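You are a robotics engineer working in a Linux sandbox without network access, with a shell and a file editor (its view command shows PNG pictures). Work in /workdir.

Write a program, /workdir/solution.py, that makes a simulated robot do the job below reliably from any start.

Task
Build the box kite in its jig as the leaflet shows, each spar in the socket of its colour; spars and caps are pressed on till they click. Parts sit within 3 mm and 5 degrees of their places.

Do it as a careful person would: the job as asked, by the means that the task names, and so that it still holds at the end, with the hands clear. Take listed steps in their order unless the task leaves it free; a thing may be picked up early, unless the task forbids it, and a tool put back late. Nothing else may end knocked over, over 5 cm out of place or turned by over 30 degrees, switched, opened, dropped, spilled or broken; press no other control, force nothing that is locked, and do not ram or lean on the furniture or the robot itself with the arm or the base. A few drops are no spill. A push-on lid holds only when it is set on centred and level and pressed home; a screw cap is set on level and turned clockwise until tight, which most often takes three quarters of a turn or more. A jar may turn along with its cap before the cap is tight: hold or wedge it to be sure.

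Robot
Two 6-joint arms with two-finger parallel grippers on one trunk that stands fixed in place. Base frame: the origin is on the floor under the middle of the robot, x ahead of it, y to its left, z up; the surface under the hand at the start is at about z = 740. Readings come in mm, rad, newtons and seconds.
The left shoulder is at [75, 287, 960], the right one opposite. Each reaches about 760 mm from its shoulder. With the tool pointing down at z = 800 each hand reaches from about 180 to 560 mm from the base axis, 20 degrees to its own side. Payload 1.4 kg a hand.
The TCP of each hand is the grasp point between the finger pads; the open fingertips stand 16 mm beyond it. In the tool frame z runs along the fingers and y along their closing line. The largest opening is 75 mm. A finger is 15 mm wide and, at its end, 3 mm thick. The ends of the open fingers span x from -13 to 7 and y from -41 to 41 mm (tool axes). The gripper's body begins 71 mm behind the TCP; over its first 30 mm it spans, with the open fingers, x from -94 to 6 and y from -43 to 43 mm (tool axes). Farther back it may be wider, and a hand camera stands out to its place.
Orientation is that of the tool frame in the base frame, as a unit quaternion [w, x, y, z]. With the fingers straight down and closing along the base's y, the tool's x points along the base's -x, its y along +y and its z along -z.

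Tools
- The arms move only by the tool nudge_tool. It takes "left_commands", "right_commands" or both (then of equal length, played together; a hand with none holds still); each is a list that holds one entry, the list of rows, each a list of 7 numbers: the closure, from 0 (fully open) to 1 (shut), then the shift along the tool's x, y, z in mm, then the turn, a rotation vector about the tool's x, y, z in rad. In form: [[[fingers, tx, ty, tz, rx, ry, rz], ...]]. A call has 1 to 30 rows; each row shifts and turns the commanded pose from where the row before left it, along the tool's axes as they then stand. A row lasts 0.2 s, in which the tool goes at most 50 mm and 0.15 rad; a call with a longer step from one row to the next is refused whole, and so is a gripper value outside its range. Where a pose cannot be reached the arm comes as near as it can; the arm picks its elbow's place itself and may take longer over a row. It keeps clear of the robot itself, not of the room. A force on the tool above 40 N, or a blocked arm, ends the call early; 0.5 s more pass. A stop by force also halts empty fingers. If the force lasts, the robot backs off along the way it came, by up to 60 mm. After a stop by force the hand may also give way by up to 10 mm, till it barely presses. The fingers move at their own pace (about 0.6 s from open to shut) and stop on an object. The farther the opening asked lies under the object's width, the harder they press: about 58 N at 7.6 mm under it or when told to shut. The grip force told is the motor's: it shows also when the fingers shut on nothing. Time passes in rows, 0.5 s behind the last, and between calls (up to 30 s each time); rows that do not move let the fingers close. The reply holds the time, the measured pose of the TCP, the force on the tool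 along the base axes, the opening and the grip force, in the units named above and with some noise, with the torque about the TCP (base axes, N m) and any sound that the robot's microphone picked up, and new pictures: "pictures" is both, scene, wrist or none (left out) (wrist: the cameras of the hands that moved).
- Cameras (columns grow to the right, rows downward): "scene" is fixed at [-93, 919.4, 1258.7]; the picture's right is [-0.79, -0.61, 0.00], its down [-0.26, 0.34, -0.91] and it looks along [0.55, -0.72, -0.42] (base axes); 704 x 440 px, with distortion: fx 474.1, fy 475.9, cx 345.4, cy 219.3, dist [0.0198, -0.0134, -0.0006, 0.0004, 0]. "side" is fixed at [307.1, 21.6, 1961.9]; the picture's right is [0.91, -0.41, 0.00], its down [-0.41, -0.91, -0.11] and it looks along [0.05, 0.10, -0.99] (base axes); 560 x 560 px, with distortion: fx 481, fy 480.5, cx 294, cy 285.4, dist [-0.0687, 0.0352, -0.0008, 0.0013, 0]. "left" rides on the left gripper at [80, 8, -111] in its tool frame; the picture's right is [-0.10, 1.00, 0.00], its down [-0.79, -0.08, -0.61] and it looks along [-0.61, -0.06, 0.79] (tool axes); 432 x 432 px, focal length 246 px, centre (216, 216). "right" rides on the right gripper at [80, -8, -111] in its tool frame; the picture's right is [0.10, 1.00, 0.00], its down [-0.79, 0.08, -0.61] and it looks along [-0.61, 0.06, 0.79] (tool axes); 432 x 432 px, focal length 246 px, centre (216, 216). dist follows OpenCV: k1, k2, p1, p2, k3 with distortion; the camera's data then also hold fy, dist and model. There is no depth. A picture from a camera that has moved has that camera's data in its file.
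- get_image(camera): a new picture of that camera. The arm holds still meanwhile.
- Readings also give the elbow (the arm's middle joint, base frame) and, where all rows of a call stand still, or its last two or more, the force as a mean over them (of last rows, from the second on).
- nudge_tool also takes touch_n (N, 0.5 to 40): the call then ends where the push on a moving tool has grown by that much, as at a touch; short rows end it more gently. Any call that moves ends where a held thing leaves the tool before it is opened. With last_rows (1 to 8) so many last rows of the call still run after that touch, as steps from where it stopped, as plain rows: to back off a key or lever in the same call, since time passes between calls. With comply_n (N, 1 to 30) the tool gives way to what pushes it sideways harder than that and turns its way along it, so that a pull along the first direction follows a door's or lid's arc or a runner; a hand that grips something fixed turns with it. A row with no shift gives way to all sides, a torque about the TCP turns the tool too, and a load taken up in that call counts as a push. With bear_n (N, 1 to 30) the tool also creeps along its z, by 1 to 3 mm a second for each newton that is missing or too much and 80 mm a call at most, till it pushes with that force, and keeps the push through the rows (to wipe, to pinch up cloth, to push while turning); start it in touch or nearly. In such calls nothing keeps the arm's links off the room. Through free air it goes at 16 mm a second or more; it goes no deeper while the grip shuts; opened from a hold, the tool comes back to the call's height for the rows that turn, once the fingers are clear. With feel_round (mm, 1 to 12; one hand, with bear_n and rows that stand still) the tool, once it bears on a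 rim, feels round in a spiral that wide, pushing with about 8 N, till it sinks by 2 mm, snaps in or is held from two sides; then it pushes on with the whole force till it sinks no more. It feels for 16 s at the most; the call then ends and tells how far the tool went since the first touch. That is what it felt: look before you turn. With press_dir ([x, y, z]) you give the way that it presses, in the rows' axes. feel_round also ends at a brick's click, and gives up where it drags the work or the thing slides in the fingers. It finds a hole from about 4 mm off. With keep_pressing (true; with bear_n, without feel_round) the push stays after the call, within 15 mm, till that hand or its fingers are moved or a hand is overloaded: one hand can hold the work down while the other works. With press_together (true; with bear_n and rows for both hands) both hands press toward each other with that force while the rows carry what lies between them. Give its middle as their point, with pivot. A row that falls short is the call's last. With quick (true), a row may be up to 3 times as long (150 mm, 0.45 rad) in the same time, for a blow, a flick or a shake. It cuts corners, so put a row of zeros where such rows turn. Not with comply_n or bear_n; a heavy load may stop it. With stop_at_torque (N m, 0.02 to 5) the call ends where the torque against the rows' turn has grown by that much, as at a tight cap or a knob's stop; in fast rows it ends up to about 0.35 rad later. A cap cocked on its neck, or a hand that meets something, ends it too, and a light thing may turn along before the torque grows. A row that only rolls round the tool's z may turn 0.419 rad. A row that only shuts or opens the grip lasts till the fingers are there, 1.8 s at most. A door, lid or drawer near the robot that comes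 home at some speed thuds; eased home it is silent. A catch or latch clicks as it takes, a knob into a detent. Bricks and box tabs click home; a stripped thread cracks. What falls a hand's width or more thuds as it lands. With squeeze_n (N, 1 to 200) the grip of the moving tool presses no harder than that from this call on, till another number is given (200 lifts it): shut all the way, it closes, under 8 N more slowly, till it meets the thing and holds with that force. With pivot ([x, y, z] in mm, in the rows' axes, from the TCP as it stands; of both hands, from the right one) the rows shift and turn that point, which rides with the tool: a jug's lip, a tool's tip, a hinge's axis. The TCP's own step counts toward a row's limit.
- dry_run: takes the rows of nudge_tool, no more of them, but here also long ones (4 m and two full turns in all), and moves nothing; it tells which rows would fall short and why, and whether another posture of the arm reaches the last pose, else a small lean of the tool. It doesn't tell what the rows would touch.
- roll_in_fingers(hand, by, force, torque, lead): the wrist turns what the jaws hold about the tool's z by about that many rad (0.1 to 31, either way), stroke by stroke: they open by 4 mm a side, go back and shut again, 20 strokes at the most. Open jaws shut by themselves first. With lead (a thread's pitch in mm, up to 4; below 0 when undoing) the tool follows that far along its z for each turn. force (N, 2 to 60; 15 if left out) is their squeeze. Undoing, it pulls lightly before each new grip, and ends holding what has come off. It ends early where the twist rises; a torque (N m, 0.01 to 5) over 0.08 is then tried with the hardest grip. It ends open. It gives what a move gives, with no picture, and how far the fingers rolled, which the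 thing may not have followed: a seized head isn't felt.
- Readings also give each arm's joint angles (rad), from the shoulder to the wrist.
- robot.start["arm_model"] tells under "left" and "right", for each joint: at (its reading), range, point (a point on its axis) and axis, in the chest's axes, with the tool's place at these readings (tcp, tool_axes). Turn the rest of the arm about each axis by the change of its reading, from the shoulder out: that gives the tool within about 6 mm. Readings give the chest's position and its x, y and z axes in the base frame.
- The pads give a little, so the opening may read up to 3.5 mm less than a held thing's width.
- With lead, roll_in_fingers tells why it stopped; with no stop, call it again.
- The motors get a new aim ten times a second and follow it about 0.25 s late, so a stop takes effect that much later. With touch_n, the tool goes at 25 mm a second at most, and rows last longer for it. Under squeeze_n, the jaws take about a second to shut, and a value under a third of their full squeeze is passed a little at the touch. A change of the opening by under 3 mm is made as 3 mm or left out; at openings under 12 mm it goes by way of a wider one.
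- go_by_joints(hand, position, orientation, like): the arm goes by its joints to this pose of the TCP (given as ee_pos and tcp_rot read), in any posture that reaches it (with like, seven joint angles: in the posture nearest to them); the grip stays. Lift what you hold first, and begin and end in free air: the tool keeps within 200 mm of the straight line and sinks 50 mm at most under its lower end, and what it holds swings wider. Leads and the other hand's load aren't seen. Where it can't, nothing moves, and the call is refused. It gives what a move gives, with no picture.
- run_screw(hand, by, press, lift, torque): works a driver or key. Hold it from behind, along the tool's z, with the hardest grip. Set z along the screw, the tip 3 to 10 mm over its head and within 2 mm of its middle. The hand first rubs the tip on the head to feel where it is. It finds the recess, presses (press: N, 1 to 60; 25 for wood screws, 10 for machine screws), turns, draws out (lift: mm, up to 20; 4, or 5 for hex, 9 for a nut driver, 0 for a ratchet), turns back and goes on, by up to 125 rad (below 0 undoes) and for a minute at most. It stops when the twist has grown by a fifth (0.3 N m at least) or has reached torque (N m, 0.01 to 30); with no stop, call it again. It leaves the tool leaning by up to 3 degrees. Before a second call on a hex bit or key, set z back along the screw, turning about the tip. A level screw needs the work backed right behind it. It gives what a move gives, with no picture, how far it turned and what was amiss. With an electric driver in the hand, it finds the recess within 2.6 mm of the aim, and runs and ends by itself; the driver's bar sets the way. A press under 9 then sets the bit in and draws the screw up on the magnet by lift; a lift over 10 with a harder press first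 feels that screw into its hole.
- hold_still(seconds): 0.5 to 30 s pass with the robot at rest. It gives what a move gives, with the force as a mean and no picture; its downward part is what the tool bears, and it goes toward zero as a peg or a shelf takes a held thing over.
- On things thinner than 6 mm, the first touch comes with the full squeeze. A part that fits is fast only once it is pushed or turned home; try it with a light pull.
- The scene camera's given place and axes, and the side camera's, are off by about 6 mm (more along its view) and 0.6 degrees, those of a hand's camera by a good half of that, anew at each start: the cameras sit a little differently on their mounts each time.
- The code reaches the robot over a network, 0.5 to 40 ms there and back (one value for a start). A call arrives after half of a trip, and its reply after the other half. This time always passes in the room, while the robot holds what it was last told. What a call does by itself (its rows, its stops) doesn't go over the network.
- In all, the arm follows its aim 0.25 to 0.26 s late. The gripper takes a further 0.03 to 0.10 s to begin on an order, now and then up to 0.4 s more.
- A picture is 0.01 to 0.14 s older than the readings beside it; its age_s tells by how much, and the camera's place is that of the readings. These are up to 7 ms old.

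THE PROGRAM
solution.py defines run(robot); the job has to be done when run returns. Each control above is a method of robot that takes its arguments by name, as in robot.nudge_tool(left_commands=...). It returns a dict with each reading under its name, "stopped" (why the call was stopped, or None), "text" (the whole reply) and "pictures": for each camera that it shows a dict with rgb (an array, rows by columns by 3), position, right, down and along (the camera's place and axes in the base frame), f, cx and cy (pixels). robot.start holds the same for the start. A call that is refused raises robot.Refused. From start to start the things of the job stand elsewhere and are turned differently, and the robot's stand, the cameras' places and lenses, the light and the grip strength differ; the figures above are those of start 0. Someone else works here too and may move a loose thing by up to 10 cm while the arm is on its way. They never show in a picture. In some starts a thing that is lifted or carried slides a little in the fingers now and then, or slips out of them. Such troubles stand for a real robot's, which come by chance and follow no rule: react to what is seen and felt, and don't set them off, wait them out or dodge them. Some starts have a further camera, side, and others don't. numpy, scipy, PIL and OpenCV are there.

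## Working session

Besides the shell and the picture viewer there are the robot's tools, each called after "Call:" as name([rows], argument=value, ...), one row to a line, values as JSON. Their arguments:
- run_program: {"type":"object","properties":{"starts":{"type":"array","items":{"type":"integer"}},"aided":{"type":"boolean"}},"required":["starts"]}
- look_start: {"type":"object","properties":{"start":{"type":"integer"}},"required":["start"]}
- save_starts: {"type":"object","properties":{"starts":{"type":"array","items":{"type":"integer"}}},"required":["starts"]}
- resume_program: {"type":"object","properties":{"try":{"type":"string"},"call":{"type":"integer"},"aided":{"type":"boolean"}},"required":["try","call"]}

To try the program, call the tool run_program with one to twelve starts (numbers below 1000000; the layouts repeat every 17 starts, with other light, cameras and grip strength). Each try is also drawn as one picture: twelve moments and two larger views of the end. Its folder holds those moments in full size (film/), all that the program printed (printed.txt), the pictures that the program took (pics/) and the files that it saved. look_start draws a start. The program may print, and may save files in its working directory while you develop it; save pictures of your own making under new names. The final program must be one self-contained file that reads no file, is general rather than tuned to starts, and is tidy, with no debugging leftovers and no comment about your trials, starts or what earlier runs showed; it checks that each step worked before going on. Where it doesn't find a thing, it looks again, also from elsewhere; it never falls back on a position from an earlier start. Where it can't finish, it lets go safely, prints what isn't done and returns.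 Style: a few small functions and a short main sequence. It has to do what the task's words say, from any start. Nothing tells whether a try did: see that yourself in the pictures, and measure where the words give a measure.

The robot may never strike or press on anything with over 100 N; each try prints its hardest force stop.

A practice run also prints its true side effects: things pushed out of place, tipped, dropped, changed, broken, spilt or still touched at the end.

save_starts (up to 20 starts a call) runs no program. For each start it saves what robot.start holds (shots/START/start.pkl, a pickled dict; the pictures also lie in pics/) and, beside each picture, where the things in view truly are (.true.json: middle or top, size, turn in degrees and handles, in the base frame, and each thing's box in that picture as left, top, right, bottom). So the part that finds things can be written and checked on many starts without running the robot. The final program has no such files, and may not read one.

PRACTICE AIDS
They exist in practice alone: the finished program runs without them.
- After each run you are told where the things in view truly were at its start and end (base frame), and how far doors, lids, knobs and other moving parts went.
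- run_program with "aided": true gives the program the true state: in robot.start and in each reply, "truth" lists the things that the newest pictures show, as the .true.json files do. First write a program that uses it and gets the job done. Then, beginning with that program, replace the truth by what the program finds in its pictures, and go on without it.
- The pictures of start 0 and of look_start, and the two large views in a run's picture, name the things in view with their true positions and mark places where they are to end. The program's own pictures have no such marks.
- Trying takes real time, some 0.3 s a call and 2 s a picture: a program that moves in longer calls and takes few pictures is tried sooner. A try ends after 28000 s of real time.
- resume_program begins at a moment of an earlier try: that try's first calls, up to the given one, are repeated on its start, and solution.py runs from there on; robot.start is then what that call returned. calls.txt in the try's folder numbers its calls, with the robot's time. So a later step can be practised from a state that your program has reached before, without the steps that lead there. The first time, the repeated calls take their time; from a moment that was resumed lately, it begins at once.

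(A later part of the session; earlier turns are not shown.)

Call:
run_program(starts=[34,39,42,45,46,20,21,18,47,41], aided=true)

```text
start 34: the program ran to its end; ended at 2435 s after 891 calls; force stops 0; side effects: none; picture: runs/037_start34/film.png
truly, at the start (base frame, mm): spacer tube middle [444.0, -102.0, 778.0], turned -95.0 degrees; spacer tube middle [441.0, -145.0, 778.0], turned -95.0 degrees; spacer tube middle [437.0, -189.0, 778.0], turned -95.0 degrees; spacer tube middle [434.0, -233.0, 778.0], turned -95.0 degrees; red sail cell middle [329.0, 305.0, 777.0], turned -99.0 degrees; yellow sail cell middle [519.0, 346.0, 777.0], turned -92.0 degrees; head cross middle [321.0, 513.0, 748.0], turned 114.0 degrees; red long spar middle [572.0, -100.0, 876.0], turned -66.0 degrees; end cap middle [261.0, 37.0, 748.0], turned 165.0 degrees; yellow long spar middle [608.0, -181.0, 876.0], turned -66.0 degrees; end cap middle [298.0, 88.0, 748.0], turned 56.0 degrees; green long spar middle [554.0, -60.0, 876.0], turned -66.0 degrees; end cap middle [366.0, -19.0, 749.0], turned 63.0 degrees; blue long spar middle [590.0, -140.0, 876.0], turned -66.0 degrees; end cap middle [258.0, 141.0, 749.0], turned 45.0 degrees; parts board middle [411.0, -165.0, 752.0], turned -95.0 degrees
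truly, at the end (base frame, mm): spacer tube middle [484.0, 51.0, 875.0], turned 4.0 degrees; spacer tube middle [355.0, 181.0, 875.0], turned -25.0 degrees; spacer tube middle [354.0, 50.0, 875.0], turned 7.0 degrees; spacer tube middle [485.0, 180.0, 875.0], turned -151.0 degrees; red sail cell middle [420.0, 115.0, 807.0], turned 180.0 degrees; yellow sail cell middle [420.0, 115.0, 942.0], turned -90.0 degrees; head cross middle [420.0, 115.0, 988.0], turned 0.0 degrees; red long spar middle [355.0, 181.0, 881.0], turned -35.0 degrees; end cap middle [355.0, 51.0, 1008.0], turned 52.0 degrees; yellow long spar middle [355.0, 51.0, 881.0], turned -87.0 degrees; end cap middle [485.0, 180.0, 1008.0], turned 129.0 degrees; green long spar middle [485.0, 50.0, 881.0], turned -67.0 degrees; end cap middle [485.0, 50.0, 1008.0], turned -169.0 degrees; blue long spar middle [485.0, 180.0, 881.0], turned -64.0 degrees; end cap middle [355.0, 181.0, 1008.0], turned -168.0 degrees; red rung middle [326.0, -448.0, 782.0], turned -90.0 degrees
trouble: the cap is not seen in its place
 unseated []

start 39: the program ran to its end; ended at 2425 s after 889 calls; force stops 0; side effects: none; picture: runs/037_start39/film.png
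truly, at the start (base frame, mm): spacer tube middle [433.0, -131.0, 778.0], turned -84.0 degrees; spacer tube middle [438.0, -175.0, 778.0], turned -84.0 degrees; spacer tube middle [443.0, -219.0, 778.0], turned -84.0 degrees; spacer tube middle [447.0, -263.0, 778.0], turned -84.0 degrees; red sail cell middle [353.0, 270.0, 777.0], turned 91.0 degrees; yellow sail cell middle [537.0, 264.0, 777.0], turned -174.0 degrees; head cross middle [499.0, 457.0, 748.0], turned -179.0 degrees; red long spar middle [642.0, -79.0, 876.0], turned -104.0 degrees; end cap middle [283.0, -129.0, 748.0], turned 121.0 degrees; yellow long spar middle [620.0, -164.0, 876.0], turned -104.0 degrees; end cap middle [339.0, 58.0, 749.0], turned 64.0 degrees; green long spar middle [652.0, -36.0, 876.0], turned -104.0 degrees; end cap middle [534.0, -249.0, 749.0], turned -92.0 degrees; blue long spar middle [631.0, -121.0, 876.0], turned -104.0 degrees; end cap middle [288.0, 18.0, 748.0], turned -137.0 degrees; parts board middle [412.0, -200.0, 752.0], turned -84.0 degrees
truly, at the end (base frame, mm): spacer tube middle [535.0, 0.0, 875.0], turned 40.0 degrees; spacer tube middle [534.0, 130.0, 875.0], turned -129.0 degrees; spacer tube middle [406.0, 129.0, 875.0], turned -158.0 degrees; spacer tube middle [406.0, -1.0, 875.0], turned -28.0 degrees; red sail cell middle [471.0, 64.0, 807.0], turned -180.0 degrees; yellow sail cell middle [471.0, 64.0, 942.0], turned -180.0 degrees; head cross middle [470.0, 64.0, 988.0], turned 90.0 degrees; red long spar middle [405.0, 129.0, 881.0], turned -106.0 degrees; end cap middle [536.0, 0.0, 1008.0], turned -128.0 degrees; yellow long spar middle [406.0, -1.0, 881.0], turned -130.0 degrees; end cap middle [406.0, -1.0, 1008.0], turned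 -168.0 degrees; green long spar middle [536.0, 0.0, 881.0], turned -145.0 degrees; end cap middle [405.0, 129.0, 1008.0], turned -159.0 degrees; blue long spar middle [535.0, 130.0, 881.0], turned -67.0 degrees; end cap middle [535.0, 130.0, 1008.0], turned 127.0 degrees; red rung middle [376.0, -498.0, 782.0], turned -90.0 degrees
trouble: the cross is not seen in its place
trouble: the cap lies otherwise than it seemed
 unseated []

start 42: the program ran to its end; ended at 2373 s after 864 calls; force stops 0; side effects: none; picture: runs/037_start42/film.png
truly, at the start (base frame, mm): spacer tube middle [427.0, -122.0, 778.0], turned -90.0 degrees; spacer tube middle [427.0, -166.0, 778.0], turned -90.0 degrees; spacer tube middle [427.0, -210.0, 778.0], turned -90.0 degrees; spacer tube middle [426.0, -254.0, 778.0], turned -90.0 degrees; red sail cell middle [373.0, 267.0, 777.0], turned -177.0 degrees; yellow sail cell middle [564.0, 273.0, 777.0], turned 175.0 degrees; head cross middle [440.0, 465.0, 748.0], turned 166.0 degrees; red long spar middle [527.0, -182.0, 876.0], turned -92.0 degrees; end cap middle [344.0, -10.0, 749.0], turned -131.0 degrees; yellow long spar middle [523.0, -270.0, 876.0], turned -92.0 degrees; end cap middle [624.0, 76.0, 748.0], turned 176.0 degrees; green long spar middle [529.0, -138.0, 876.0], turned -92.0 degrees; end cap middle [300.0, -260.0, 748.0], turned -127.0 degrees; blue long spar middle [525.0, -226.0, 876.0], turned -92.0 degrees; end cap middle [304.0, -80.0, 749.0], turned -145.0 degrees; red rung middle [376.0, -498.0, 782.0], turned -90.0 degrees
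truly, at the end (base frame, mm): spacer tube middle [535.0, 0.0, 875.0], turned -6.0 degrees; spacer tube middle [535.0, 129.0, 875.0], turned -170.0 degrees; spacer tube middle [406.0, 129.0, 875.0], turned -171.0 degrees; spacer tube middle [406.0, -1.0, 875.0], turned -70.0 degrees; red sail cell middle [471.0, 64.0, 807.0], turned -90.0 degrees; yellow sail cell middle [471.0, 64.0, 942.0], turned 180.0 degrees; head cross middle [471.0, 64.0, 988.0], turned 90.0 degrees; red long spar middle [406.0, 129.0, 881.0], turned -55.0 degrees; end cap middle [406.0, -1.0, 1008.0], turned -179.0 degrees; yellow long spar middle [406.0, -1.0, 881.0], turned -104.0 degrees; end cap middle [536.0, 129.0, 1008.0], turned 132.0 degrees; green long spar middle [536.0, -1.0, 881.0], turned -68.0 degrees; end cap middle [536.0, -1.0, 1008.0], turned -142.0 degrees; blue long spar middle [536.0, 129.0, 881.0], turned -47.0 degrees; end cap middle [406.0, 129.0, 1008.0], turned 118.0 degrees; red rung middle [376.0, -498.0, 782.0], turned -90.0 degrees
 unseated []

start 45: the program ran to its end; ended at 2276 s after 830 calls; force stops 0; side effects: none; picture: runs/037_start45/film.png
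truly, at the start (base frame, mm): spacer tube middle [480.0, -136.0, 778.0], turned -75.0 degrees; spacer tube middle [492.0, -178.0, 778.0], turned -75.0 degrees; spacer tube middle [503.0, -221.0, 778.0], turned -75.0 degrees; spacer tube middle [514.0, -263.0, 778.0], turned -75.0 degrees; red sail cell middle [398.0, 277.0, 777.0], turned -88.0 degrees; yellow sail cell middle [592.0, 271.0, 777.0], turned -179.0 degrees; head cross middle [421.0, 466.0, 748.0], turned 54.0 degrees; red long spar middle [652.0, -142.0, 876.0], turned -95.0 degrees; end cap middle [460.0, -219.0, 756.0], turned 104.0 degrees; yellow long spar middle [644.0, -229.0, 876.0], turned -95.0 degrees; end cap middle [482.0, -351.0, 748.0], turned -175.0 degrees; green long spar middle [656.0, -98.0, 876.0], turned -95.0 degrees; end cap middle [323.0, 31.0, 748.0], turned 166.0 degrees; blue long spar middle [648.0, -185.0, 876.0], turned -95.0 degrees; end cap middle [312.0, -92.0, 748.0], turned 160.0 degrees; green rung middle [376.0, -456.0, 782.0], turned -90.0 degrees
truly, at the end (base frame, mm): spacer tube middle [536.0, 130.0, 875.0], turned -151.0 degrees; spacer tube middle [535.0, 1.0, 875.0], turned 14.0 degrees; spacer tube middle [406.0, 130.0, 875.0], turned -133.0 degrees; spacer tube middle [405.0, 1.0, 875.0], turned 57.0 degrees; red sail cell middle [471.0, 65.0, 807.0], turned 0.0 degrees; yellow sail cell middle [471.0, 65.0, 942.0], turned 180.0 degrees; head cross middle [471.0, 65.0, 988.0], turned 0.0 degrees; red long spar middle [406.0, 131.0, 881.0], turned -104.0 degrees; end cap middle [405.0, 1.0, 1008.0], turned -100.0 degrees; yellow long spar middle [405.0, 1.0, 881.0], turned -127.0 degrees; end cap middle [535.0, 0.0, 1008.0], turned -114.0 degrees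; green long spar middle [535.0, 0.0, 881.0], turned -99.0 degrees; end cap middle [536.0, 130.0, 1008.0], turned 131.0 degrees; blue long spar middle [536.0, 130.0, 881.0], turned -61.0 degrees; end cap middle [406.0, 131.0, 1008.0], turned -175.0 degrees; red rung middle [376.0, -498.0, 782.0], turned -90.0 degrees
trouble: the cap lies otherwise than it seemed
trouble: the cap lies otherwise than it seemed
 unseated []

start 46: the program ran to its end; ended at 2187 s after 796 calls; force stops 0; side effects: none; picture: runs/037_start46/film.png
truly, at the start (base frame, mm): spacer tube middle [453.0, -50.0, 778.0], turned -98.0 degrees; spacer tube middle [446.0, -94.0, 778.0], turned -98.0 degrees; spacer tube middle [440.0, -138.0, 778.0], turned -98.0 degrees; spacer tube middle [433.0, -181.0, 778.0], turned -98.0 degrees; red sail cell middle [363.0, 315.0, 777.0], turned -7.0 degrees; yellow sail cell middle [565.0, 315.0, 777.0], turned -89.0 degrees; head cross middle [526.0, 505.0, 748.0], turned -104.0 degrees; red long spar middle [568.0, -75.0, 876.0], turned -82.0 degrees; end cap middle [275.0, 160.0, 749.0], turned -65.0 degrees; yellow long spar middle [580.0, -162.0, 876.0], turned -82.0 degrees; end cap middle [326.0, 200.0, 748.0], turned 171.0 degrees; green long spar middle [561.0, -31.0, 876.0], turned -82.0 degrees; end cap middle [316.0, 27.0, 748.0], turned -102.0 degrees; blue long spar middle [574.0, -118.0, 876.0], turned -82.0 degrees; end cap middle [311.0, -109.0, 749.0], turned 128.0 degrees; red rung middle [376.0, -448.0, 782.0], turned -90.0 degrees
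truly, at the end (base frame, mm): spacer tube middle [536.0, 51.0, 875.0], turned -13.0 degrees; spacer tube middle [406.0, 49.0, 875.0], turned -64.0 degrees; spacer tube middle [405.0, 179.0, 875.0], turned 175.0 degrees; spacer tube middle [535.0, 180.0, 875.0], turned -163.0 degrees; red sail cell middle [471.0, 115.0, 807.0], turned 0.0 degrees; yellow sail cell middle [471.0, 115.0, 942.0], turned -90.0 degrees; head cross middle [471.0, 115.0, 988.0], turned 180.0 degrees; red long spar middle [405.0, 180.0, 881.0], turned -52.0 degrees; end cap middle [406.0, 50.0, 1008.0], turned -167.0 degrees; yellow long spar middle [406.0, 50.0, 881.0], turned -100.0 degrees; end cap middle [535.0, 180.0, 1008.0], turned 131.0 degrees; green long spar middle [536.0, 50.0, 881.0], turned -75.0 degrees; end cap middle [536.0, 50.0, 1008.0], turned -134.0 degrees; blue long spar middle [535.0, 180.0, 881.0], turned -46.0 degrees; end cap middle [405.0, 180.0, 1008.0], turned -180.0 degrees; red rung middle [376.0, -448.0, 782.0], turned -90.0 degrees
 unseated []

start 20: the program ran to its end; ended at 2598 s after 958 calls; force stops 0; side effects: none; picture: runs/037_start20/film.png
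truly, at the start (base frame, mm): spacer tube middle [477.0, -102.0, 778.0], turned -103.0 degrees; spacer tube middle [467.0, -144.0, 778.0], turned -103.0 degrees; spacer tube middle [457.0, -187.0, 778.0], turned -103.0 degrees; spacer tube middle [447.0, -230.0, 778.0], turned -103.0 degrees; red sail cell middle [328.0, 279.0, 777.0], turned -94.0 degrees; yellow sail cell middle [511.0, 267.0, 777.0], turned 178.0 degrees; head cross middle [407.0, 457.0, 748.0], turned -174.0 degrees; red long spar middle [608.0, -109.0, 876.0], turned -64.0 degrees; end cap middle [304.0, 131.0, 748.0], turned 52.0 degrees; yellow long spar middle [647.0, -187.0, 876.0], turned -64.0 degrees; end cap middle [301.0, -290.0, 749.0], turned -61.0 degrees; green long spar middle [588.0, -69.0, 876.0], turned -64.0 degrees; end cap middle [218.0, -191.0, 749.0], turned 129.0 degrees; blue long spar middle [627.0, -148.0, 876.0], turned -64.0 degrees; end cap middle [328.0, -250.0, 749.0], turned -81.0 degrees; green rung middle [326.0, -456.0, 782.0], turned -90.0 degrees
truly, at the end (base frame, mm): spacer tube middle [356.0, 1.0, 875.0], turned -103.0 degrees; spacer tube middle [485.0, 1.0, 875.0], turned -3.0 degrees; spacer tube middle [355.0, 130.0, 875.0], turned -161.0 degrees; spacer tube middle [485.0, 130.0, 875.0], turned -162.0 degrees; red sail cell middle [420.0, 66.0, 807.0], turned 0.0 degrees; yellow sail cell middle [420.0, 65.0, 942.0], turned -180.0 degrees; head cross middle [421.0, 66.0, 988.0], turned 90.0 degrees; red long spar middle [355.0, 130.0, 881.0], turned -4.0 degrees; end cap middle [485.0, 131.0, 1008.0], turned 108.0 degrees; yellow long spar middle [355.0, 0.0, 881.0], turned 20.0 degrees; end cap middle [355.0, 130.0, 1008.0], turned -149.0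 degrees; green long spar middle [485.0, 1.0, 881.0], turned -6.0 degrees; end cap middle [355.0, 0.0, 1008.0], turned -120.0 degrees; blue long spar middle [485.0, 131.0, 881.0], turned -18.0 degrees; end cap middle [485.0, 1.0, 1008.0], turned -92.0 degrees; red rung middle [326.0, -498.0, 782.0], turned -90.0 degrees
trouble: the left arm finds no free way
trouble: the left arm finds no free way
 unseated []

start 21: the program ran to its end; ended at 3265 s after 1223 calls; force stops 0; side effects: none; picture: runs/037_start21/film.png
truly, at the start (base frame, mm): spacer tube middle [398.0, -130.0, 778.0], turned -93.0 degrees; spacer tube middle [396.0, -174.0, 778.0], turned -93.0 degrees; spacer tube middle [394.0, -218.0, 778.0], turned -93.0 degrees; spacer tube middle [392.0, -262.0, 778.0], turned -93.0 degrees; red sail cell middle [344.0, 283.0, 777.0], turned -85.0 degrees; yellow sail cell middle [557.0, 235.0, 777.0], turned -173.0 degrees; head cross middle [431.0, 486.0, 748.0], turned 101.0 degrees; red long spar middle [549.0, -140.0, 876.0], turned -107.0 degrees; end cap middle [274.0, -180.0, 749.0], turned 147.0 degrees; yellow long spar middle [522.0, -224.0, 876.0], turned -107.0 degrees; end cap middle [658.0, -205.0, 749.0], turned 77.0 degrees; green long spar middle [562.0, -98.0, 876.0], turned -107.0 degrees; end cap middle [337.0, 12.0, 748.0], turned 158.0 degrees; blue long spar middle [535.0, -182.0, 876.0], turned -107.0 degrees; end cap middle [761.0, -49.0, 749.0], turned 115.0 degrees; green rung middle [376.0, -456.0, 782.0], turned -90.0 degrees
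truly, at the end (base frame, mm): spacer tube middle [536.0, 130.0, 875.0], turned -128.0 degrees; spacer tube middle [536.0, 0.0, 875.0], turned 26.0 degrees; spacer tube middle [406.0, 130.0, 875.0], turned -129.0 degrees; spacer tube middle [406.0, 1.0, 875.0], turned -43.0 degrees; red sail cell middle [470.0, 65.0, 807.0], turned -90.0 degrees; yellow sail cell middle [470.0, 66.0, 942.0], turned 180.0 degrees; head cross middle [470.0, 65.0, 988.0], turned 0.0 degrees; red long spar middle [406.0, 131.0, 881.0], turned -86.0 degrees; end cap middle [406.0, 131.0, 1008.0], turned -167.0 degrees; yellow long spar middle [405.0, 1.0, 881.0], turned -108.0 degrees; end cap middle [535.0, 0.0, 1008.0], turned -151.0 degrees; green long spar middle [535.0, 0.0, 881.0], turned -102.0 degrees; end cap middle [405.0, 1.0, 1008.0], turned -171.0 degrees; blue long spar middle [536.0, 130.0, 881.0], turned -62.0 degrees; end cap middle [536.0, 130.0, 1008.0], turned 141.0 degrees; red rung middle [376.0, -498.0, 782.0], turned -90.0 degrees
trouble: the cap lies otherwise than it seemed
trouble: the cap lies otherwise than it seemed
trouble: the cap lies otherwise than it seemed
trouble: the cap is not seen in its place
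 unseated []

start 18: the program ran to its end; ended at 2387 s after 882 calls; force stops 0; side effects: none; picture: runs/037_start18/film.png
truly, at the start (base frame, mm): spacer tube middle [475.0, -41.0, 778.0], turned -89.0 degrees; spacer tube middle [476.0, -85.0, 778.0], turned -89.0 degrees; spacer tube middle [477.0, -129.0, 778.0], turned -89.0 degrees; spacer tube middle [478.0, -173.0, 778.0], turned -89.0 degrees; red sail cell middle [410.0, 446.0, 777.0], turned 174.0 degrees; yellow sail cell middle [630.0, 297.0, 777.0], turned 69.0 degrees; head cross middle [631.0, 514.0, 748.0], turned 41.0 degrees; red long spar middle [683.0, -81.0, 876.0], turned -89.0 degrees; end cap middle [539.0, -261.0, 749.0], turned -68.0 degrees; yellow long spar middle [685.0, -169.0, 876.0], turned -89.0 degrees; end cap middle [348.0, 142.0, 749.0], turned 126.0 degrees; green long spar middle [682.0, -37.0, 876.0], turned -89.0 degrees; end cap middle [342.0, -174.0, 748.0], turned 121.0 degrees; blue long spar middle [684.0, -125.0, 876.0], turned -89.0 degrees; end cap middle [397.0, 217.0, 749.0], turned 11.0 degrees; parts board middle [449.0, -107.0, 752.0], turned -89.0 degrees
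truly, at the end (base frame, mm): spacer tube middle [585.0, 180.0, 875.0], turned -153.0 degrees; spacer tube middle [585.0, 51.0, 875.0], turned -3.0 degrees; spacer tube middle [456.0, 180.0, 875.0], turned -176.0 degrees; spacer tube middle [456.0, 51.0, 875.0], turned 42.0 degrees; red sail cell middle [520.0, 115.0, 807.0], turned 90.0 degrees; yellow sail cell middle [521.0, 115.0, 942.0], turned 90.0 degrees; head cross middle [520.0, 116.0, 988.0], turned 0.0 degrees; red long spar middle [455.0, 181.0, 881.0], turned -25.0 degrees; end cap middle [455.0, 181.0, 1008.0], turned -139.0 degrees; yellow long spar middle [456.0, 50.0, 881.0], turned -52.0 degrees; end cap middle [585.0, 181.0, 1008.0], turned 142.0 degrees; green long spar middle [586.0, 51.0, 881.0], turned -52.0 degrees; end cap middle [586.0, 51.0, 1008.0], turned -152.0 degrees; blue long spar middle [585.0, 181.0, 881.0], turned -63.0 degrees; end cap middle [456.0, 50.0, 1008.0], turned -131.0 degrees; red rung middle [426.0, -448.0, 782.0], turned -90.0 degrees
trouble: the cap lies otherwise than it seemed
 unseated []

start 47: the program ran to its end; ended at 2734 s after 1012 calls; force stops 0; side effects: none; picture: runs/037_start47/film.png
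truly, at the start (base frame, mm): spacer tube middle [394.0, -117.0, 778.0], turned -88.0 degrees; spacer tube middle [395.0, -161.0, 778.0], turned -88.0 degrees; spacer tube middle [397.0, -205.0, 778.0], turned -88.0 degrees; spacer tube middle [398.0, -249.0, 778.0], turned -88.0 degrees; red sail cell middle [360.0, 259.0, 777.0], turned -80.0 degrees; yellow sail cell middle [581.0, 262.0, 777.0], turned 104.0 degrees; head cross middle [438.0, 458.0, 748.0], turned -19.0 degrees; red long spar middle [518.0, -127.0, 876.0], turned -91.0 degrees; end cap middle [324.0, -41.0, 749.0], turned 97.0 degrees; yellow long spar middle [516.0, -215.0, 876.0], turned -91.0 degrees; end cap middle [718.0, -133.0, 748.0], turned 170.0 degrees; green long spar middle [519.0, -83.0, 876.0], turned -91.0 degrees; end cap middle [600.0, -61.0, 749.0], turned -128.0 degrees; blue long spar middle [517.0, -171.0, 876.0], turned -91.0 degrees; end cap middle [289.0, -275.0, 748.0], turned -6.0 degrees; parts board middle [368.0, -183.0, 752.0], turned -88.0 degrees
truly, at the end (base frame, mm): spacer tube middle [534.0, 129.0, 875.0], turned -125.0 degrees; spacer tube middle [535.0, 0.0, 875.0], turned 14.0 degrees; spacer tube middle [405.0, 129.0, 875.0], turned -169.0 degrees; spacer tube middle [405.0, -1.0, 875.0], turned 65.0 degrees; red sail cell middle [469.0, 65.0, 807.0], turned 0.0 degrees; yellow sail cell middle [470.0, 64.0, 942.0], turned 90.0 degrees; head cross middle [469.0, 64.0, 988.0], turned -90.0 degrees; red long spar middle [404.0, 129.0, 881.0], turned -50.0 degrees; end cap middle [404.0, 129.0, 1008.0], turned -157.0 degrees; yellow long spar middle [404.0, -1.0, 881.0], turned -83.0 degrees; end cap middle [534.0, -1.0, 1008.0], turned -55.0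 degrees; green long spar middle [534.0, -1.0, 881.0], turned -60.0 degrees; end cap middle [404.0, -1.0, 1008.0], turned -135.0 degrees; blue long spar middle [534.0, 129.0, 881.0], turned -55.0 degrees; end cap middle [534.0, 129.0, 1008.0], turned 41.0 degrees; red rung middle [376.0, -498.0, 782.0], turned -90.0 degrees
trouble: the cap lies otherwise than it seemed
trouble: the cap lies otherwise than it seemed
trouble: the cap lies otherwise than it seemed
 unseated []

start 41: the program ran to its end; ended at 2837 s after 1066 calls; force stops 0; side effects: none; picture: runs/037_start41/film.png
truly, at the start (base frame, mm): spacer tube middle [476.0, -40.0, 778.0], turned -91.0 degrees; spacer tube middle [475.0, -84.0, 778.0], turned -91.0 degrees; spacer tube middle [475.0, -128.0, 778.0], turned -91.0 degrees; spacer tube middle [474.0, -172.0, 778.0], turned -91.0 degrees; red sail cell middle [417.0, 293.0, 777.0], turned -74.0 degrees; yellow sail cell middle [640.0, 375.0, 777.0], turned -33.0 degrees; head cross middle [406.0, 495.0, 748.0], turned -94.0 degrees; red long spar middle [578.0, -120.0, 876.0], turned -82.0 degrees; end cap middle [340.0, 41.0, 749.0], turned 108.0 degrees; yellow long spar middle [591.0, -207.0, 876.0], turned -82.0 degrees; end cap middle [732.0, -13.0, 748.0], turned -148.0 degrees; green long spar middle [572.0, -76.0, 876.0], turned -82.0 degrees; end cap middle [391.0, 80.0, 749.0], turned 104.0 degrees; blue long spar middle [585.0, -164.0, 876.0], turned -82.0 degrees; end cap middle [351.0, -247.0, 749.0], turned -73.0 degrees; red rung middle [426.0, -448.0, 782.0], turned -90.0 degrees
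truly, at the end (base frame, mm): spacer tube middle [584.0, 50.0, 875.0], turned -43.0 degrees; spacer tube middle [456.0, 181.0, 875.0], turned -170.0 degrees; spacer tube middle [454.0, 51.0, 875.0], turned -51.0 degrees; spacer tube middle [585.0, 179.0, 875.0], turned -150.0 degrees; red sail cell middle [520.0, 115.0, 807.0], turned 0.0 degrees; yellow sail cell middle [520.0, 115.0, 942.0], turned -90.0 degrees; head cross middle [520.0, 116.0, 988.0], turned 180.0 degrees; red long spar middle [455.0, 181.0, 881.0], turned -75.0 degrees; end cap middle [584.0, 50.0, 1008.0], turned -105.0 degrees; yellow long spar middle [454.0, 51.0, 881.0], turned -73.0 degrees; end cap middle [454.0, 51.0, 1008.0], turned -15.0 degrees; green long spar middle [584.0, 50.0, 881.0], turned -122.0 degrees; end cap middle [585.0, 180.0, 1008.0], turned 148.0 degrees; blue long spar middle [585.0, 180.0, 881.0], turned -53.0 degrees; end cap middle [455.0, 181.0, 1008.0], turned -107.0 degrees; red rung middle [426.0, -448.0, 782.0], turned -90.0 degrees
trouble: the cap lies otherwise than it seemed
trouble: the cap lies otherwise than it seemed
 unseated []
```

```bash
cd /workdir; [ -d src_037 ] || cp -r src src_037; sort -k2 -n /tmp/mem.log 2>/dev/null | tail -1; sort -k3 -n /tmp/mem.log 2>/dev/null| tail -1; ls -la runs/037_start21 | awk '{print $5,$9}' | tr '\n' ';'; echo; cat runs/037_*/log.txt | grep -o '\] .*' | grep -E 'heard|stopped|reach|left the' | sed 's/[0-9]\+/N/g' | cut -c1-170 | sort | uniq -c | sort -rn | head; grep -B4 -A3 'no free way' runs/037_start20/log.txt | cut -c1-220
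```

```text
21:07:10 3376 390056
21:17:06 672 396076
 ;4096 .;4096 ..;29050 calls.txt;31628146 dev.pkl;4096 film;1593928 film.png;16231 log.txt;7781884 marks.pkl;20480 pics;196 printed.txt;94077 solution.py;
     80 ] heard: snap
      7 ] heard: thud
      2 ] left hand out of reach, approached as far as the arm can: row N (row N: the arm would meet the other arm; short by N.N mm and N.N rad)
      1 ] right hand out of reach, approached as far as the arm can: row N (row N: the arm would meet the other arm; short by N.N mm and N.N rad)
MARK cross 11 call 630 wall 1437 cpu 108
cap left -2.04 [302. 130. 749.] [ 65.   65.  227.5] [-9. -2. 13.] 80.0
  relook 3 [ 1.  -0.8 -0.8] [-0.4  1.9 -3.7] 0.81 96 [ 1.  -0.9 -0.7] 0.73 34
1.6   at [-1.1  1.1 -0.  -0.2 -0.1  0.3] gap 15.1 [-1.  -0.1 -0.2  0.1 -0.1  0.4] -0 -1 1 -1 -0 lifted 15.1
trouble: the left arm finds no free way
  better 800 1.54 0.36 [ 289.4 -154.9    0.     0.     0.    50.7] [-10.5   0.  748.4  -7.9  89.8  -7.9]
trouble: the left arm finds no free way
  better 800 1.08 0.36 [ 285.4 -181.1    0.     0.     0.    44.8] [-10.5   0.  748.4  -7.9  89.8  -7.9]
2.2 1.7 0.9   lowered [-0.4  0.1  0.4]
  inspect 3 0.93 [ 284.6 -179.9  748.9] [93. 45.] ([285.0, -179.0, 748.0], 90, 135.0)
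```

View /workdir/runs/037_start21/film.png

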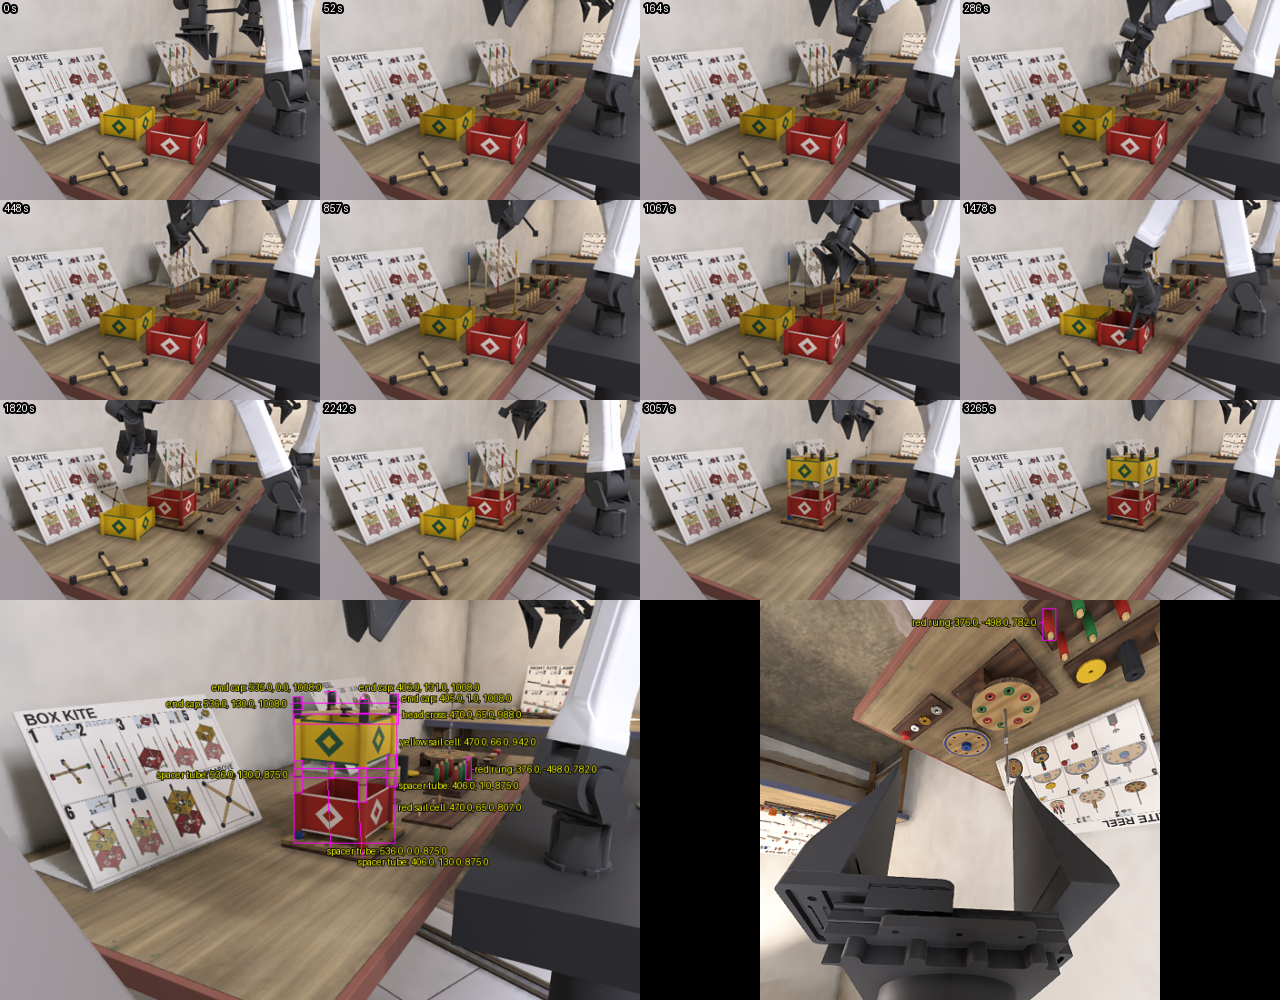

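```bash
cd /workdir/dev; cat > q1.py <<'E'
import re,glob,sys,collections,numpy as np
np.set_printoptions(precision=2,suppress=True,linewidth=200)
d=collections.defaultdict(list)
for f in sorted(sum([glob.glob('/workdir/runs/%s*/log.txt'%a) for a in sys.argv[1:]],[])):
    if '033_start18' in f: continue
    k=None;run=f.split('/')[3].replace('_start','/')
    for l in open(f):
        m=re.match(r'(relocate |rake )?(red |blue |green |yellow )?(spar|cell|tube|cross|cap) (left|right)',l)
        if m: k=(m[2] if m[3]=='cell' else '')+m[3]
        if m:=re.match(r'  sight (\d) grip \[(.*?)\] ([\d.]+) (\d+) kite \[(.*?)\] ([\d.]+)',l): d['sight part',k].append((float(m[3]),run));d['sight kite',k].append((float(m[6]),run))
        if m:=re.match(r'  relook (\d) \[.*?\] \[.*?\] ([\d.]+) \d+ \[.*?\] ([\d.]+)',l): d['relook',k].append((float(m[2]),run));d['relook last',k].append((float(m[3]),run))
        if m:=re.match(r'  confirm (\d) \[(.*?)\] ([\d.]+)',l): d['confirm',k].append((float(m[3]),run));d['confirm -dist',k].append((-round(float(np.linalg.norm(np.array(m[2].split(),float))),1),run))
        if m:=re.match(r'  find (.*?) \d+ (.*)',l):
            s=eval(m[2]);n=m[1] if 'spar' not in m[1] else 'spar'
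            if s: d['find',n].append((s[min(3,len(s)-1) if n in('tube','cap') and k is None else 0][0],run))
for k in sorted(d): v=sorted(d[k]);print(k,len(v),'med %.2f'%v[len(v)//2][0],' '.join('%.2f(%s)'%(a,b[1:]) for a,b in v[:4]))
E
python3 q1.py 033 037
```

```text
('confirm', 'cap') 38 med 0.84 0.70(33/24) 0.70(33/27) 0.73(33/21) 0.75(33/21)
('confirm', 'cross') 20 med 0.72 0.54(33/32) 0.60(37/45) 0.64(37/39) 0.66(33/23)
('confirm', 'red cell') 20 med 0.72 0.61(37/46) 0.63(33/27) 0.64(33/23) 0.66(33/21)
('confirm', 'spar') 44 med 0.83 0.60(33/23) 0.73(33/23) 0.73(33/23) 0.73(33/24)
('confirm', 'tube') 80 med 0.83 0.49(33/32) 0.50(33/27) 0.51(33/21) 0.59(33/32)
('confirm', 'yellow cell') 20 med 0.65 0.59(37/45) 0.60(33/24) 0.61(33/32) 0.61(33/33)
('confirm -dist', 'cap') 38 med -0.90 -3.20(33/23) -3.00(33/24) -1.80(33/24) -1.60(33/24)
('confirm -dist', 'cross') 20 med -1.10 -2.30(33/27) -1.60(33/21) -1.60(33/23) -1.60(33/30)
('confirm -dist', 'red cell') 20 med -1.60 -3.00(37/45) -2.80(37/46) -2.50(33/32) -2.30(33/23)
('confirm -dist', 'spar') 44 med -1.30 -3.40(33/24) -2.60(33/23) -2.50(33/24) -2.20(33/23)
('confirm -dist', 'tube') 80 med -1.10 -2.90(33/24) -1.80(37/18) -1.80(37/41) -1.80(37/47)
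('confirm -dist', 'yellow cell') 20 med -1.50 -2.90(37/39) -2.60(33/21) -2.50(33/27) -2.30(37/20)
('find', 'cap') 38 med 0.87 0.74(33/24) 0.77(37/45) 0.78(33/19) 0.78(33/32)
('find', 'cross') 24 med 0.82 0.73(33/32) 0.74(33/32) 0.75(37/18) 0.77(37/34)
('find', 'red cell') 26 med 0.74 0.40(37/21) 0.52(33/21) 0.53(37/21) 0.67(33/30)
('find', 'spar') 84 med 0.65 0.59(33/32) 0.59(37/46) 0.60(37/45) 0.60(37/45)
('find', 'tube') 23 med 0.87 0.81(33/26) 0.82(37/46) 0.83(33/26) 0.84(33/19)
('find', 'yellow cell') 24 med 0.79 0.73(37/45) 0.74(33/27) 0.75(33/30) 0.76(33/21)
('relook', 'cap') 167 med 0.90 0.48(33/19) 0.57(37/34) 0.67(37/46) 0.69(37/21)
('relook', 'cross') 23 med 0.85 0.58(37/39) 0.76(33/32) 0.80(37/45) 0.81(33/23)
('relook', 'red cell') 25 med 0.69 0.13(33/30) 0.57(37/46) 0.59(37/45) 0.61(37/21)
('relook', 'spar') 84 med 0.83 0.73(37/46) 0.74(33/23) 0.74(37/46) 0.76(33/19)
('relook', 'tube') 82 med 0.82 0.64(33/19) 0.64(33/32) 0.65(33/32) 0.67(37/45)
('relook', 'yellow cell') 26 med 0.75 0.08(33/23) 0.09(33/31) 0.46(33/24) 0.61(33/32)
('relook last', 'cap') 167 med 0.85 0.00(33/19) 0.00(37/34) 0.31(33/21) 0.34(37/21)
('relook last', 'cross') 23 med 0.82 0.02(37/39) 0.66(33/32) 0.76(33/27) 0.78(33/24)
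('relook last', 'red cell') 25 med 0.60 0.13(33/30) 0.49(37/45) 0.51(37/34) 0.52(33/30)
('relook last', 'spar') 84 med 0.84 0.75(37/46) 0.76(33/31) 0.78(33/31) 0.79(33/21)
('relook last', 'tube') 82 med 0.70 0.00(33/26) 0.38(33/26) 0.38(33/30) 0.40(33/19)
('relook last', 'yellow cell') 26 med 0.66 0.11(33/24) 0.11(33/31) 0.12(33/23) 0.58(37/45)
('sight kite', 'cap') 80 med 0.58 0.43(37/18) 0.44(33/27) 0.45(33/21) 0.45(37/21)
('sight kite', 'cross') 20 med 0.55 0.48(33/32) 0.51(33/23) 0.51(33/24) 0.52(33/21)
('sight kite', 'red cell') 20 med 0.63 0.44(33/23) 0.56(33/32) 0.56(37/41) 0.56(37/46)
('sight kite', 'spar') 95 med 0.80 0.60(37/45) 0.62(37/45) 0.63(37/45) 0.66(33/33)
('sight kite', 'tube') 81 med 0.67 0.55(33/23) 0.55(33/23) 0.55(37/34) 0.56(33/23)
('sight kite', 'yellow cell') 20 med 0.64 0.53(37/46) 0.58(33/30) 0.58(37/21) 0.60(37/18)
('sight part', 'cap') 80 med 0.75 0.52(33/26) 0.55(37/46) 0.59(37/42) 0.60(33/30)
('sight part', 'cross') 20 med 0.67 0.57(33/32) 0.58(37/41) 0.60(33/21) 0.60(37/46)
('sight part', 'red cell') 20 med 0.62 0.51(37/21) 0.55(33/27) 0.56(33/26) 0.58(33/23)
('sight part', 'spar') 95 med 0.87 0.55(33/32) 0.59(33/24) 0.62(37/18) 0.63(33/23)
('sight part', 'tube') 81 med 0.78 0.62(37/41) 0.65(33/31) 0.66(33/19) 0.66(37/34)
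('sight part', 'yellow cell') 20 med 0.65 0.58(37/18) 0.58(37/20) 0.59(33/27) 0.60(33/26)
```

```bash
cd /workdir; for f in runs/037_*/log.txt; do awk -v f=${f:14:2} '/^  sight/{n++; if(n>1){print f, k; print prev}; prev=""; prev=substr($0,1,190); next} /^(red|blue|green|yellow|tube|cross|cap) /{n=0;k=$0} {prev=prev "\n" $0}' $f; done | cut -c1-190; cat runs/037_*/log.txt | grep '^  push' | awk '{print $2,$3}' | sort -n | uniq -c | tr '\n' ';'; cat runs/037_*/log.txt | grep -E 'lowered' | grep -o 'lowered.*' | tr -d '[]' | awk '{print $4}' | sort -n | tr '\n' ' '; grep -h 'at \[.*at \[' runs/037_*/log.txt | cut -c1-200
```

```text
20 blue spar right -4.04 [ 628. -148.  876.] [ 65.   65.  -17.5] [ -7.  -3. 226.] 50.0
  sight 3 grip [ 1.7  0.1 -0.6  0.2  0.   0.2] 0.93 425 kite [-0.5  0.6 -0.6 -0.   0.1  0. ] 0.85 678 rel [-1.7 -2.3 15.3 -0.1  0.3 -0.3] true ([485.0, 128.0, 913.0], 0, -20.0)
0.6   in [-0.9 -0.5 -2.6]
  push 4 False [-1.5 -0.5 13.6] [-0.3, -0.6, 6.0] 5.0
20 blue spar right -4.04 [ 628. -148.  876.] [ 65.   65.  -17.5] [ -7.  -3. 226.] 50.0
  sight 3 grip [-0.6 -0.3  0.7  0.3  0.2  0.2] 0.89 359 kite [ 1.1  0.3 -1.  -0.1  0.2  0.1] 0.84 853 rel [-1.2  0.1 19.8  0.   0.2 -0.4] true ([485.0, 131.0, 918.0], 0, -29.0)
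4.3 2.1 2.6 0.5   in [-1.  -0.5 -2.6]
  push 4 False [-1.7 -0.7 13.5] [2.8, 2.8, 9.6] 5.0
21 blue spar right -4.37 [ 536. -179.  877.] [ 65.   65.  -17.5] [ -9.   2. 225.] 60.0
  sight 3 grip [ 2.3 -0.1  0.3 -0.4 -0.1 -0.4] 0.77 400 kite [ 0.5  1.3 -0.6 -0.   0.   0.1] 0.74 1068 rel [ 0.1 -1.4 17.4 -0.1 -0.3  0.3] true ([535.0, 130.0, 917.0], 0, -69.0)
2.0 1.2 1.0   in [ 1.6  2.8 -2.8]
  push 4 False [ 0.6  3.3 13.3] [-2.3, -1.7, 7.0] 4.9
47 blue spar right -4.36 [ 517. -169.  876.] [ 65.   65.  -17.5] [ -9.   2. 225.] 60.0
  sight 3 grip [ 2.   0.3  0.8 -0.2  0.8 -0.1] 0.87 263 kite [-0.4  1.6  0.6 -0.1  0.   0. ] 0.81 946 rel [-7.1 -0.4  8.1 -0.1  1.5  0.3] true ([530.0, 129.0, 907.0], 1, -60.0)
2.6 2.9 0.3   in [ 2.6  1.3 -4.3]
  push 4 False [ 1.8  2.  11. ] [-0.2, 0.2, 6.6] 4.9
      2 3 True;     23 4 False;      4 4 True;      4 9 True;     18 12 True;     34 15 True;     17 18 True;      1 21 True;-1.1 -0.9 -0.7 -0.3 -0.2 -0.2 0.3 0.3 0.3 0.4 0.6 0.6 0.6 0.7 0.8 0.9 1. 1.1 1.5 1.5 1.9 2. 2.1 2.5 3. 3.7 3.8 4. 4.5 4.5 11.7 0.9   at [ 0.7  0.6  3.6  0.1 -0.   0.2] 1.3   at [-0.3 -1.3  0.4  0.  -0.1 -0.2] gap 14.6 [-0.4 -1.7 -0.6 -0.  -0.  -0. ] 0 0 0 0 0 lifted 14.6
1.8   at [-1.7  0.5  2.8  0.3 -0.2  0.2] 0.7   at [-0.3  0.7 -0.  -0.1 -0.  -0.2] gap 14.6 [-1.2  0.9 -0.7 -0.1 -0.  -0.1] 0 -1 -1 -1 -0 lifted 14.6
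7.3 5.2 6.3 7.9   at [ 7.7 -1.8  4.7  0.4  0.5 -0.2] 6.2 6.7 7.3 9.4   at [ 9.4 -0.4  1.9 -0.1  1.3 -0.3] trouble: the cap did not come as it should
2.2   at [ 2.2  0.2  3.7 -0.2  0.2  0.1] 0.4   at [ 0.1 -0.4  0.2  0.3 -0.1 -0. ] gap 14.8 [ 0.1  0.2 -0.3  0.4 -0.1 -0.1] -0 4 2 0 2 lifted 14.6
0.2   at [-0.  -0.2  3.7  0.  -0.2 -0. ] 0.1   at [-0.1 -0.   0.3 -0.3  0.1 -0.1] gap 22.4 [ 1.4  0.3 -0.   0.2  0.2  0. ] 0 1 0 -0 -1 lifted 22.4
5.2 7.6   at [-7.2 -2.8  2.2  1.7 -2.4 -0.2] 1.9   at [-0.1  1.9 -2.  -0.3 -0.1  0.1] gap 14.8 [-0.2  2.3 -2.4 -0.4 -0.2  0. ] 1 0 1 -0 -1 lifted 14.8
2.2   at [ 1.5  1.6  2.9 -0.3 -0.  -0.4] 0.1   at [-0.   0.1 -0.1  0.   0.2  0.1] gap 14.2 [ 0.6  0.3 -0.4  0.2  0.1  0.1] 0 3 -4 1 -1 lifted 14.2
```

```bash
cd /workdir; grep -B5 -A2 'lowered.*11.7' runs/037_*/log.txt | cut -c10-220; echo; grep -B3 -A8 '7.3 5.2 6.3 7.9' runs/037_*/log.txt | cut -c10-200; echo; grep -B3 -A1 '^5.2 7.6' runs/037_*/log.txt | cut -c10-200; cat dev/vc.py
```

```text
start21/log.txt-[('red sa', [743.0, -69.0, 778.0], 0), ('yellow', [557.0, 235.0, 777.0], 0)]
start21/log.txt-[('end ca', [274.0, -180.0, 749.0], 123), ('end ca', [314.0, -361.0, 748.0], 90), ('end ca', [337.0, 12.0, 748.0], 87), ('end ca', [761.0, -49.0, 749.0], 123)]
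start21/log.txt-  raking [ 720.2 -312.5  738.1   -0.    -0.5  -11.1]
start21/log.txt-[('red sa', [718.0, -316.0, 779.0], 1), ('yellow', [557.0, 235.0, 777.0], 0)]
start21/log.txt-[('end ca', [274.0, -180.0, 749.0], 123), ('end ca', [314.0, -361.0, 748.0], 90), ('end ca', [337.0, 12.0, 748.0], 87), ('end ca', [737.0, -263.0, 748.0], 88)]
start21/log.txt:4.7 0.7   lowered [ 1.4  3.5 11.7]
start21/log.txt-  find red cell 15 [(0.53, [348, 289, 778]), (0.24, [337, 413, 779])]
start21/log.txt-  inspect 3 0.47 [347.7 288.8 778. ] [  0. -61.] ([350.0, 287.0, 778.0], 0, -85.0)

start41/log.txt-MARK cap 17 call 902 wall 2069 cpu 122
start41/log.txt-relocate cap left 1.76 [713. 232. 750.]
start41/log.txt-  relook 3 [ 3.7  0.3 -0.5] [ 4.2  6.1 -2.7] 0.75 98 [ 3.8  0.2 -0.5] 0.66 30
start41/log.txt:7.3 5.2 6.3 7.9   at [ 7.7 -1.8  4.7  0.4  0.5 -0.2] 6.2 6.7 7.3 9.4   at [ 9.4 -0.4  1.9 -0.1  1.3 -0.3] trouble: the cap did not come as it should
start41/log.txt-  find cap 1 [(0.81, [720, 229, 748])]
start41/log.txt-relocate cap left 1.78 [720. 229. 748.]
start41/log.txt-  relook 3 [-5.8 -1.9 -4.9] [-15.2 -32.3  -5.9] 0.8 93 [-5.7 -1.8 -4.9] 0.73 32
start41/log.txt-trouble: the cap lies otherwise than it seemed
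start41/log.txt-relocate cap left 2.88 [717. 228. 748.]
start41/log.txt-  relook 3 [-2.3 -0.8 -0.2] [-7.2 -7.8 -0.5] 0.81 90 [-2.3 -1.  -0.2] 0.44 32
start41/log.txt-trouble: the cap lies otherwise than it seemed
start41/log.txt-relocate cap left 3.89 [716. 228. 749.]

start47/log.txt-MARK cap 14 call 822 wall 1822 cpu 110
start47/log.txt-cap right -1.19 [ 289. -275.  748.] [ 65.   65.  227.5] [-8. -1. 16.] 60.0
start47/log.txt-  relook 3 [-1.3  0.7  0.7] [ 1.9 -5.   3.6] 0.97 86 [-1.2  0.4  0.7] 0.92 36
start47/log.txt:5.2 7.6   at [-7.2 -2.8  2.2  1.7 -2.4 -0.2] 1.9   at [-0.1  1.9 -2.  -0.3 -0.1  0.1] gap 14.8 [-0.2  2.3 -2.4 -0.4 -0.2  0. ] 1 0 1 -0 -1 lifted 14.8
start47/log.txt-  sight 3 grip [-1.2  0.5  3.3 -0.2 -1.5  0.3] 0.72 45 kite [ 0.9  0.1  1.9 -0.2 -0.1 -0.2] 0.61 1113 rel [ 8.3 -2.7 13.8  0.1 -1.   0. ] true ([545.0, 130.0, 1034.0], 2, 42.0
# vc.py crop run:call[:who] ... : sheet of the last fit at these calls
from lib import *
w=int(sys.argv[1]);ims=[]
for a in sys.argv[2:]:
    run,call,*who=a.split(':');D=load(run)
    f=[f for f in D['fits'] if f['bench']['call']==int(call) and (not who or f['who']==who[0])][0 if who else -1];b,V=rebuild(D,f)
    def get(k): return b.parts[k] if isinstance(k,int) else next(t for t in [b.jig,TABLE,SHELF,*b.parts,*b.furniture.values()] if t.name==k)
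    T=[get(d[0]).at(o[0]) for d,o in zip(f['doubts'],f['out']) if d[0]!='kite'];sc=[t for t in b.scene() if t.name not in [x.name for x in T]]+T
    for v in V[:3]: ims.append(label(draw(v,T,scene=sc,size=400,crop=None if w==432 else (apply(T[0].pose,(0,0,min(30,T[0].high[2]/2)))[0],w)),'%s %s %.2f'%(a[4:],v.arm.side,f['out'][0][1])))
sheet(ims[:12],'c1',min(4,len(ims)))
```

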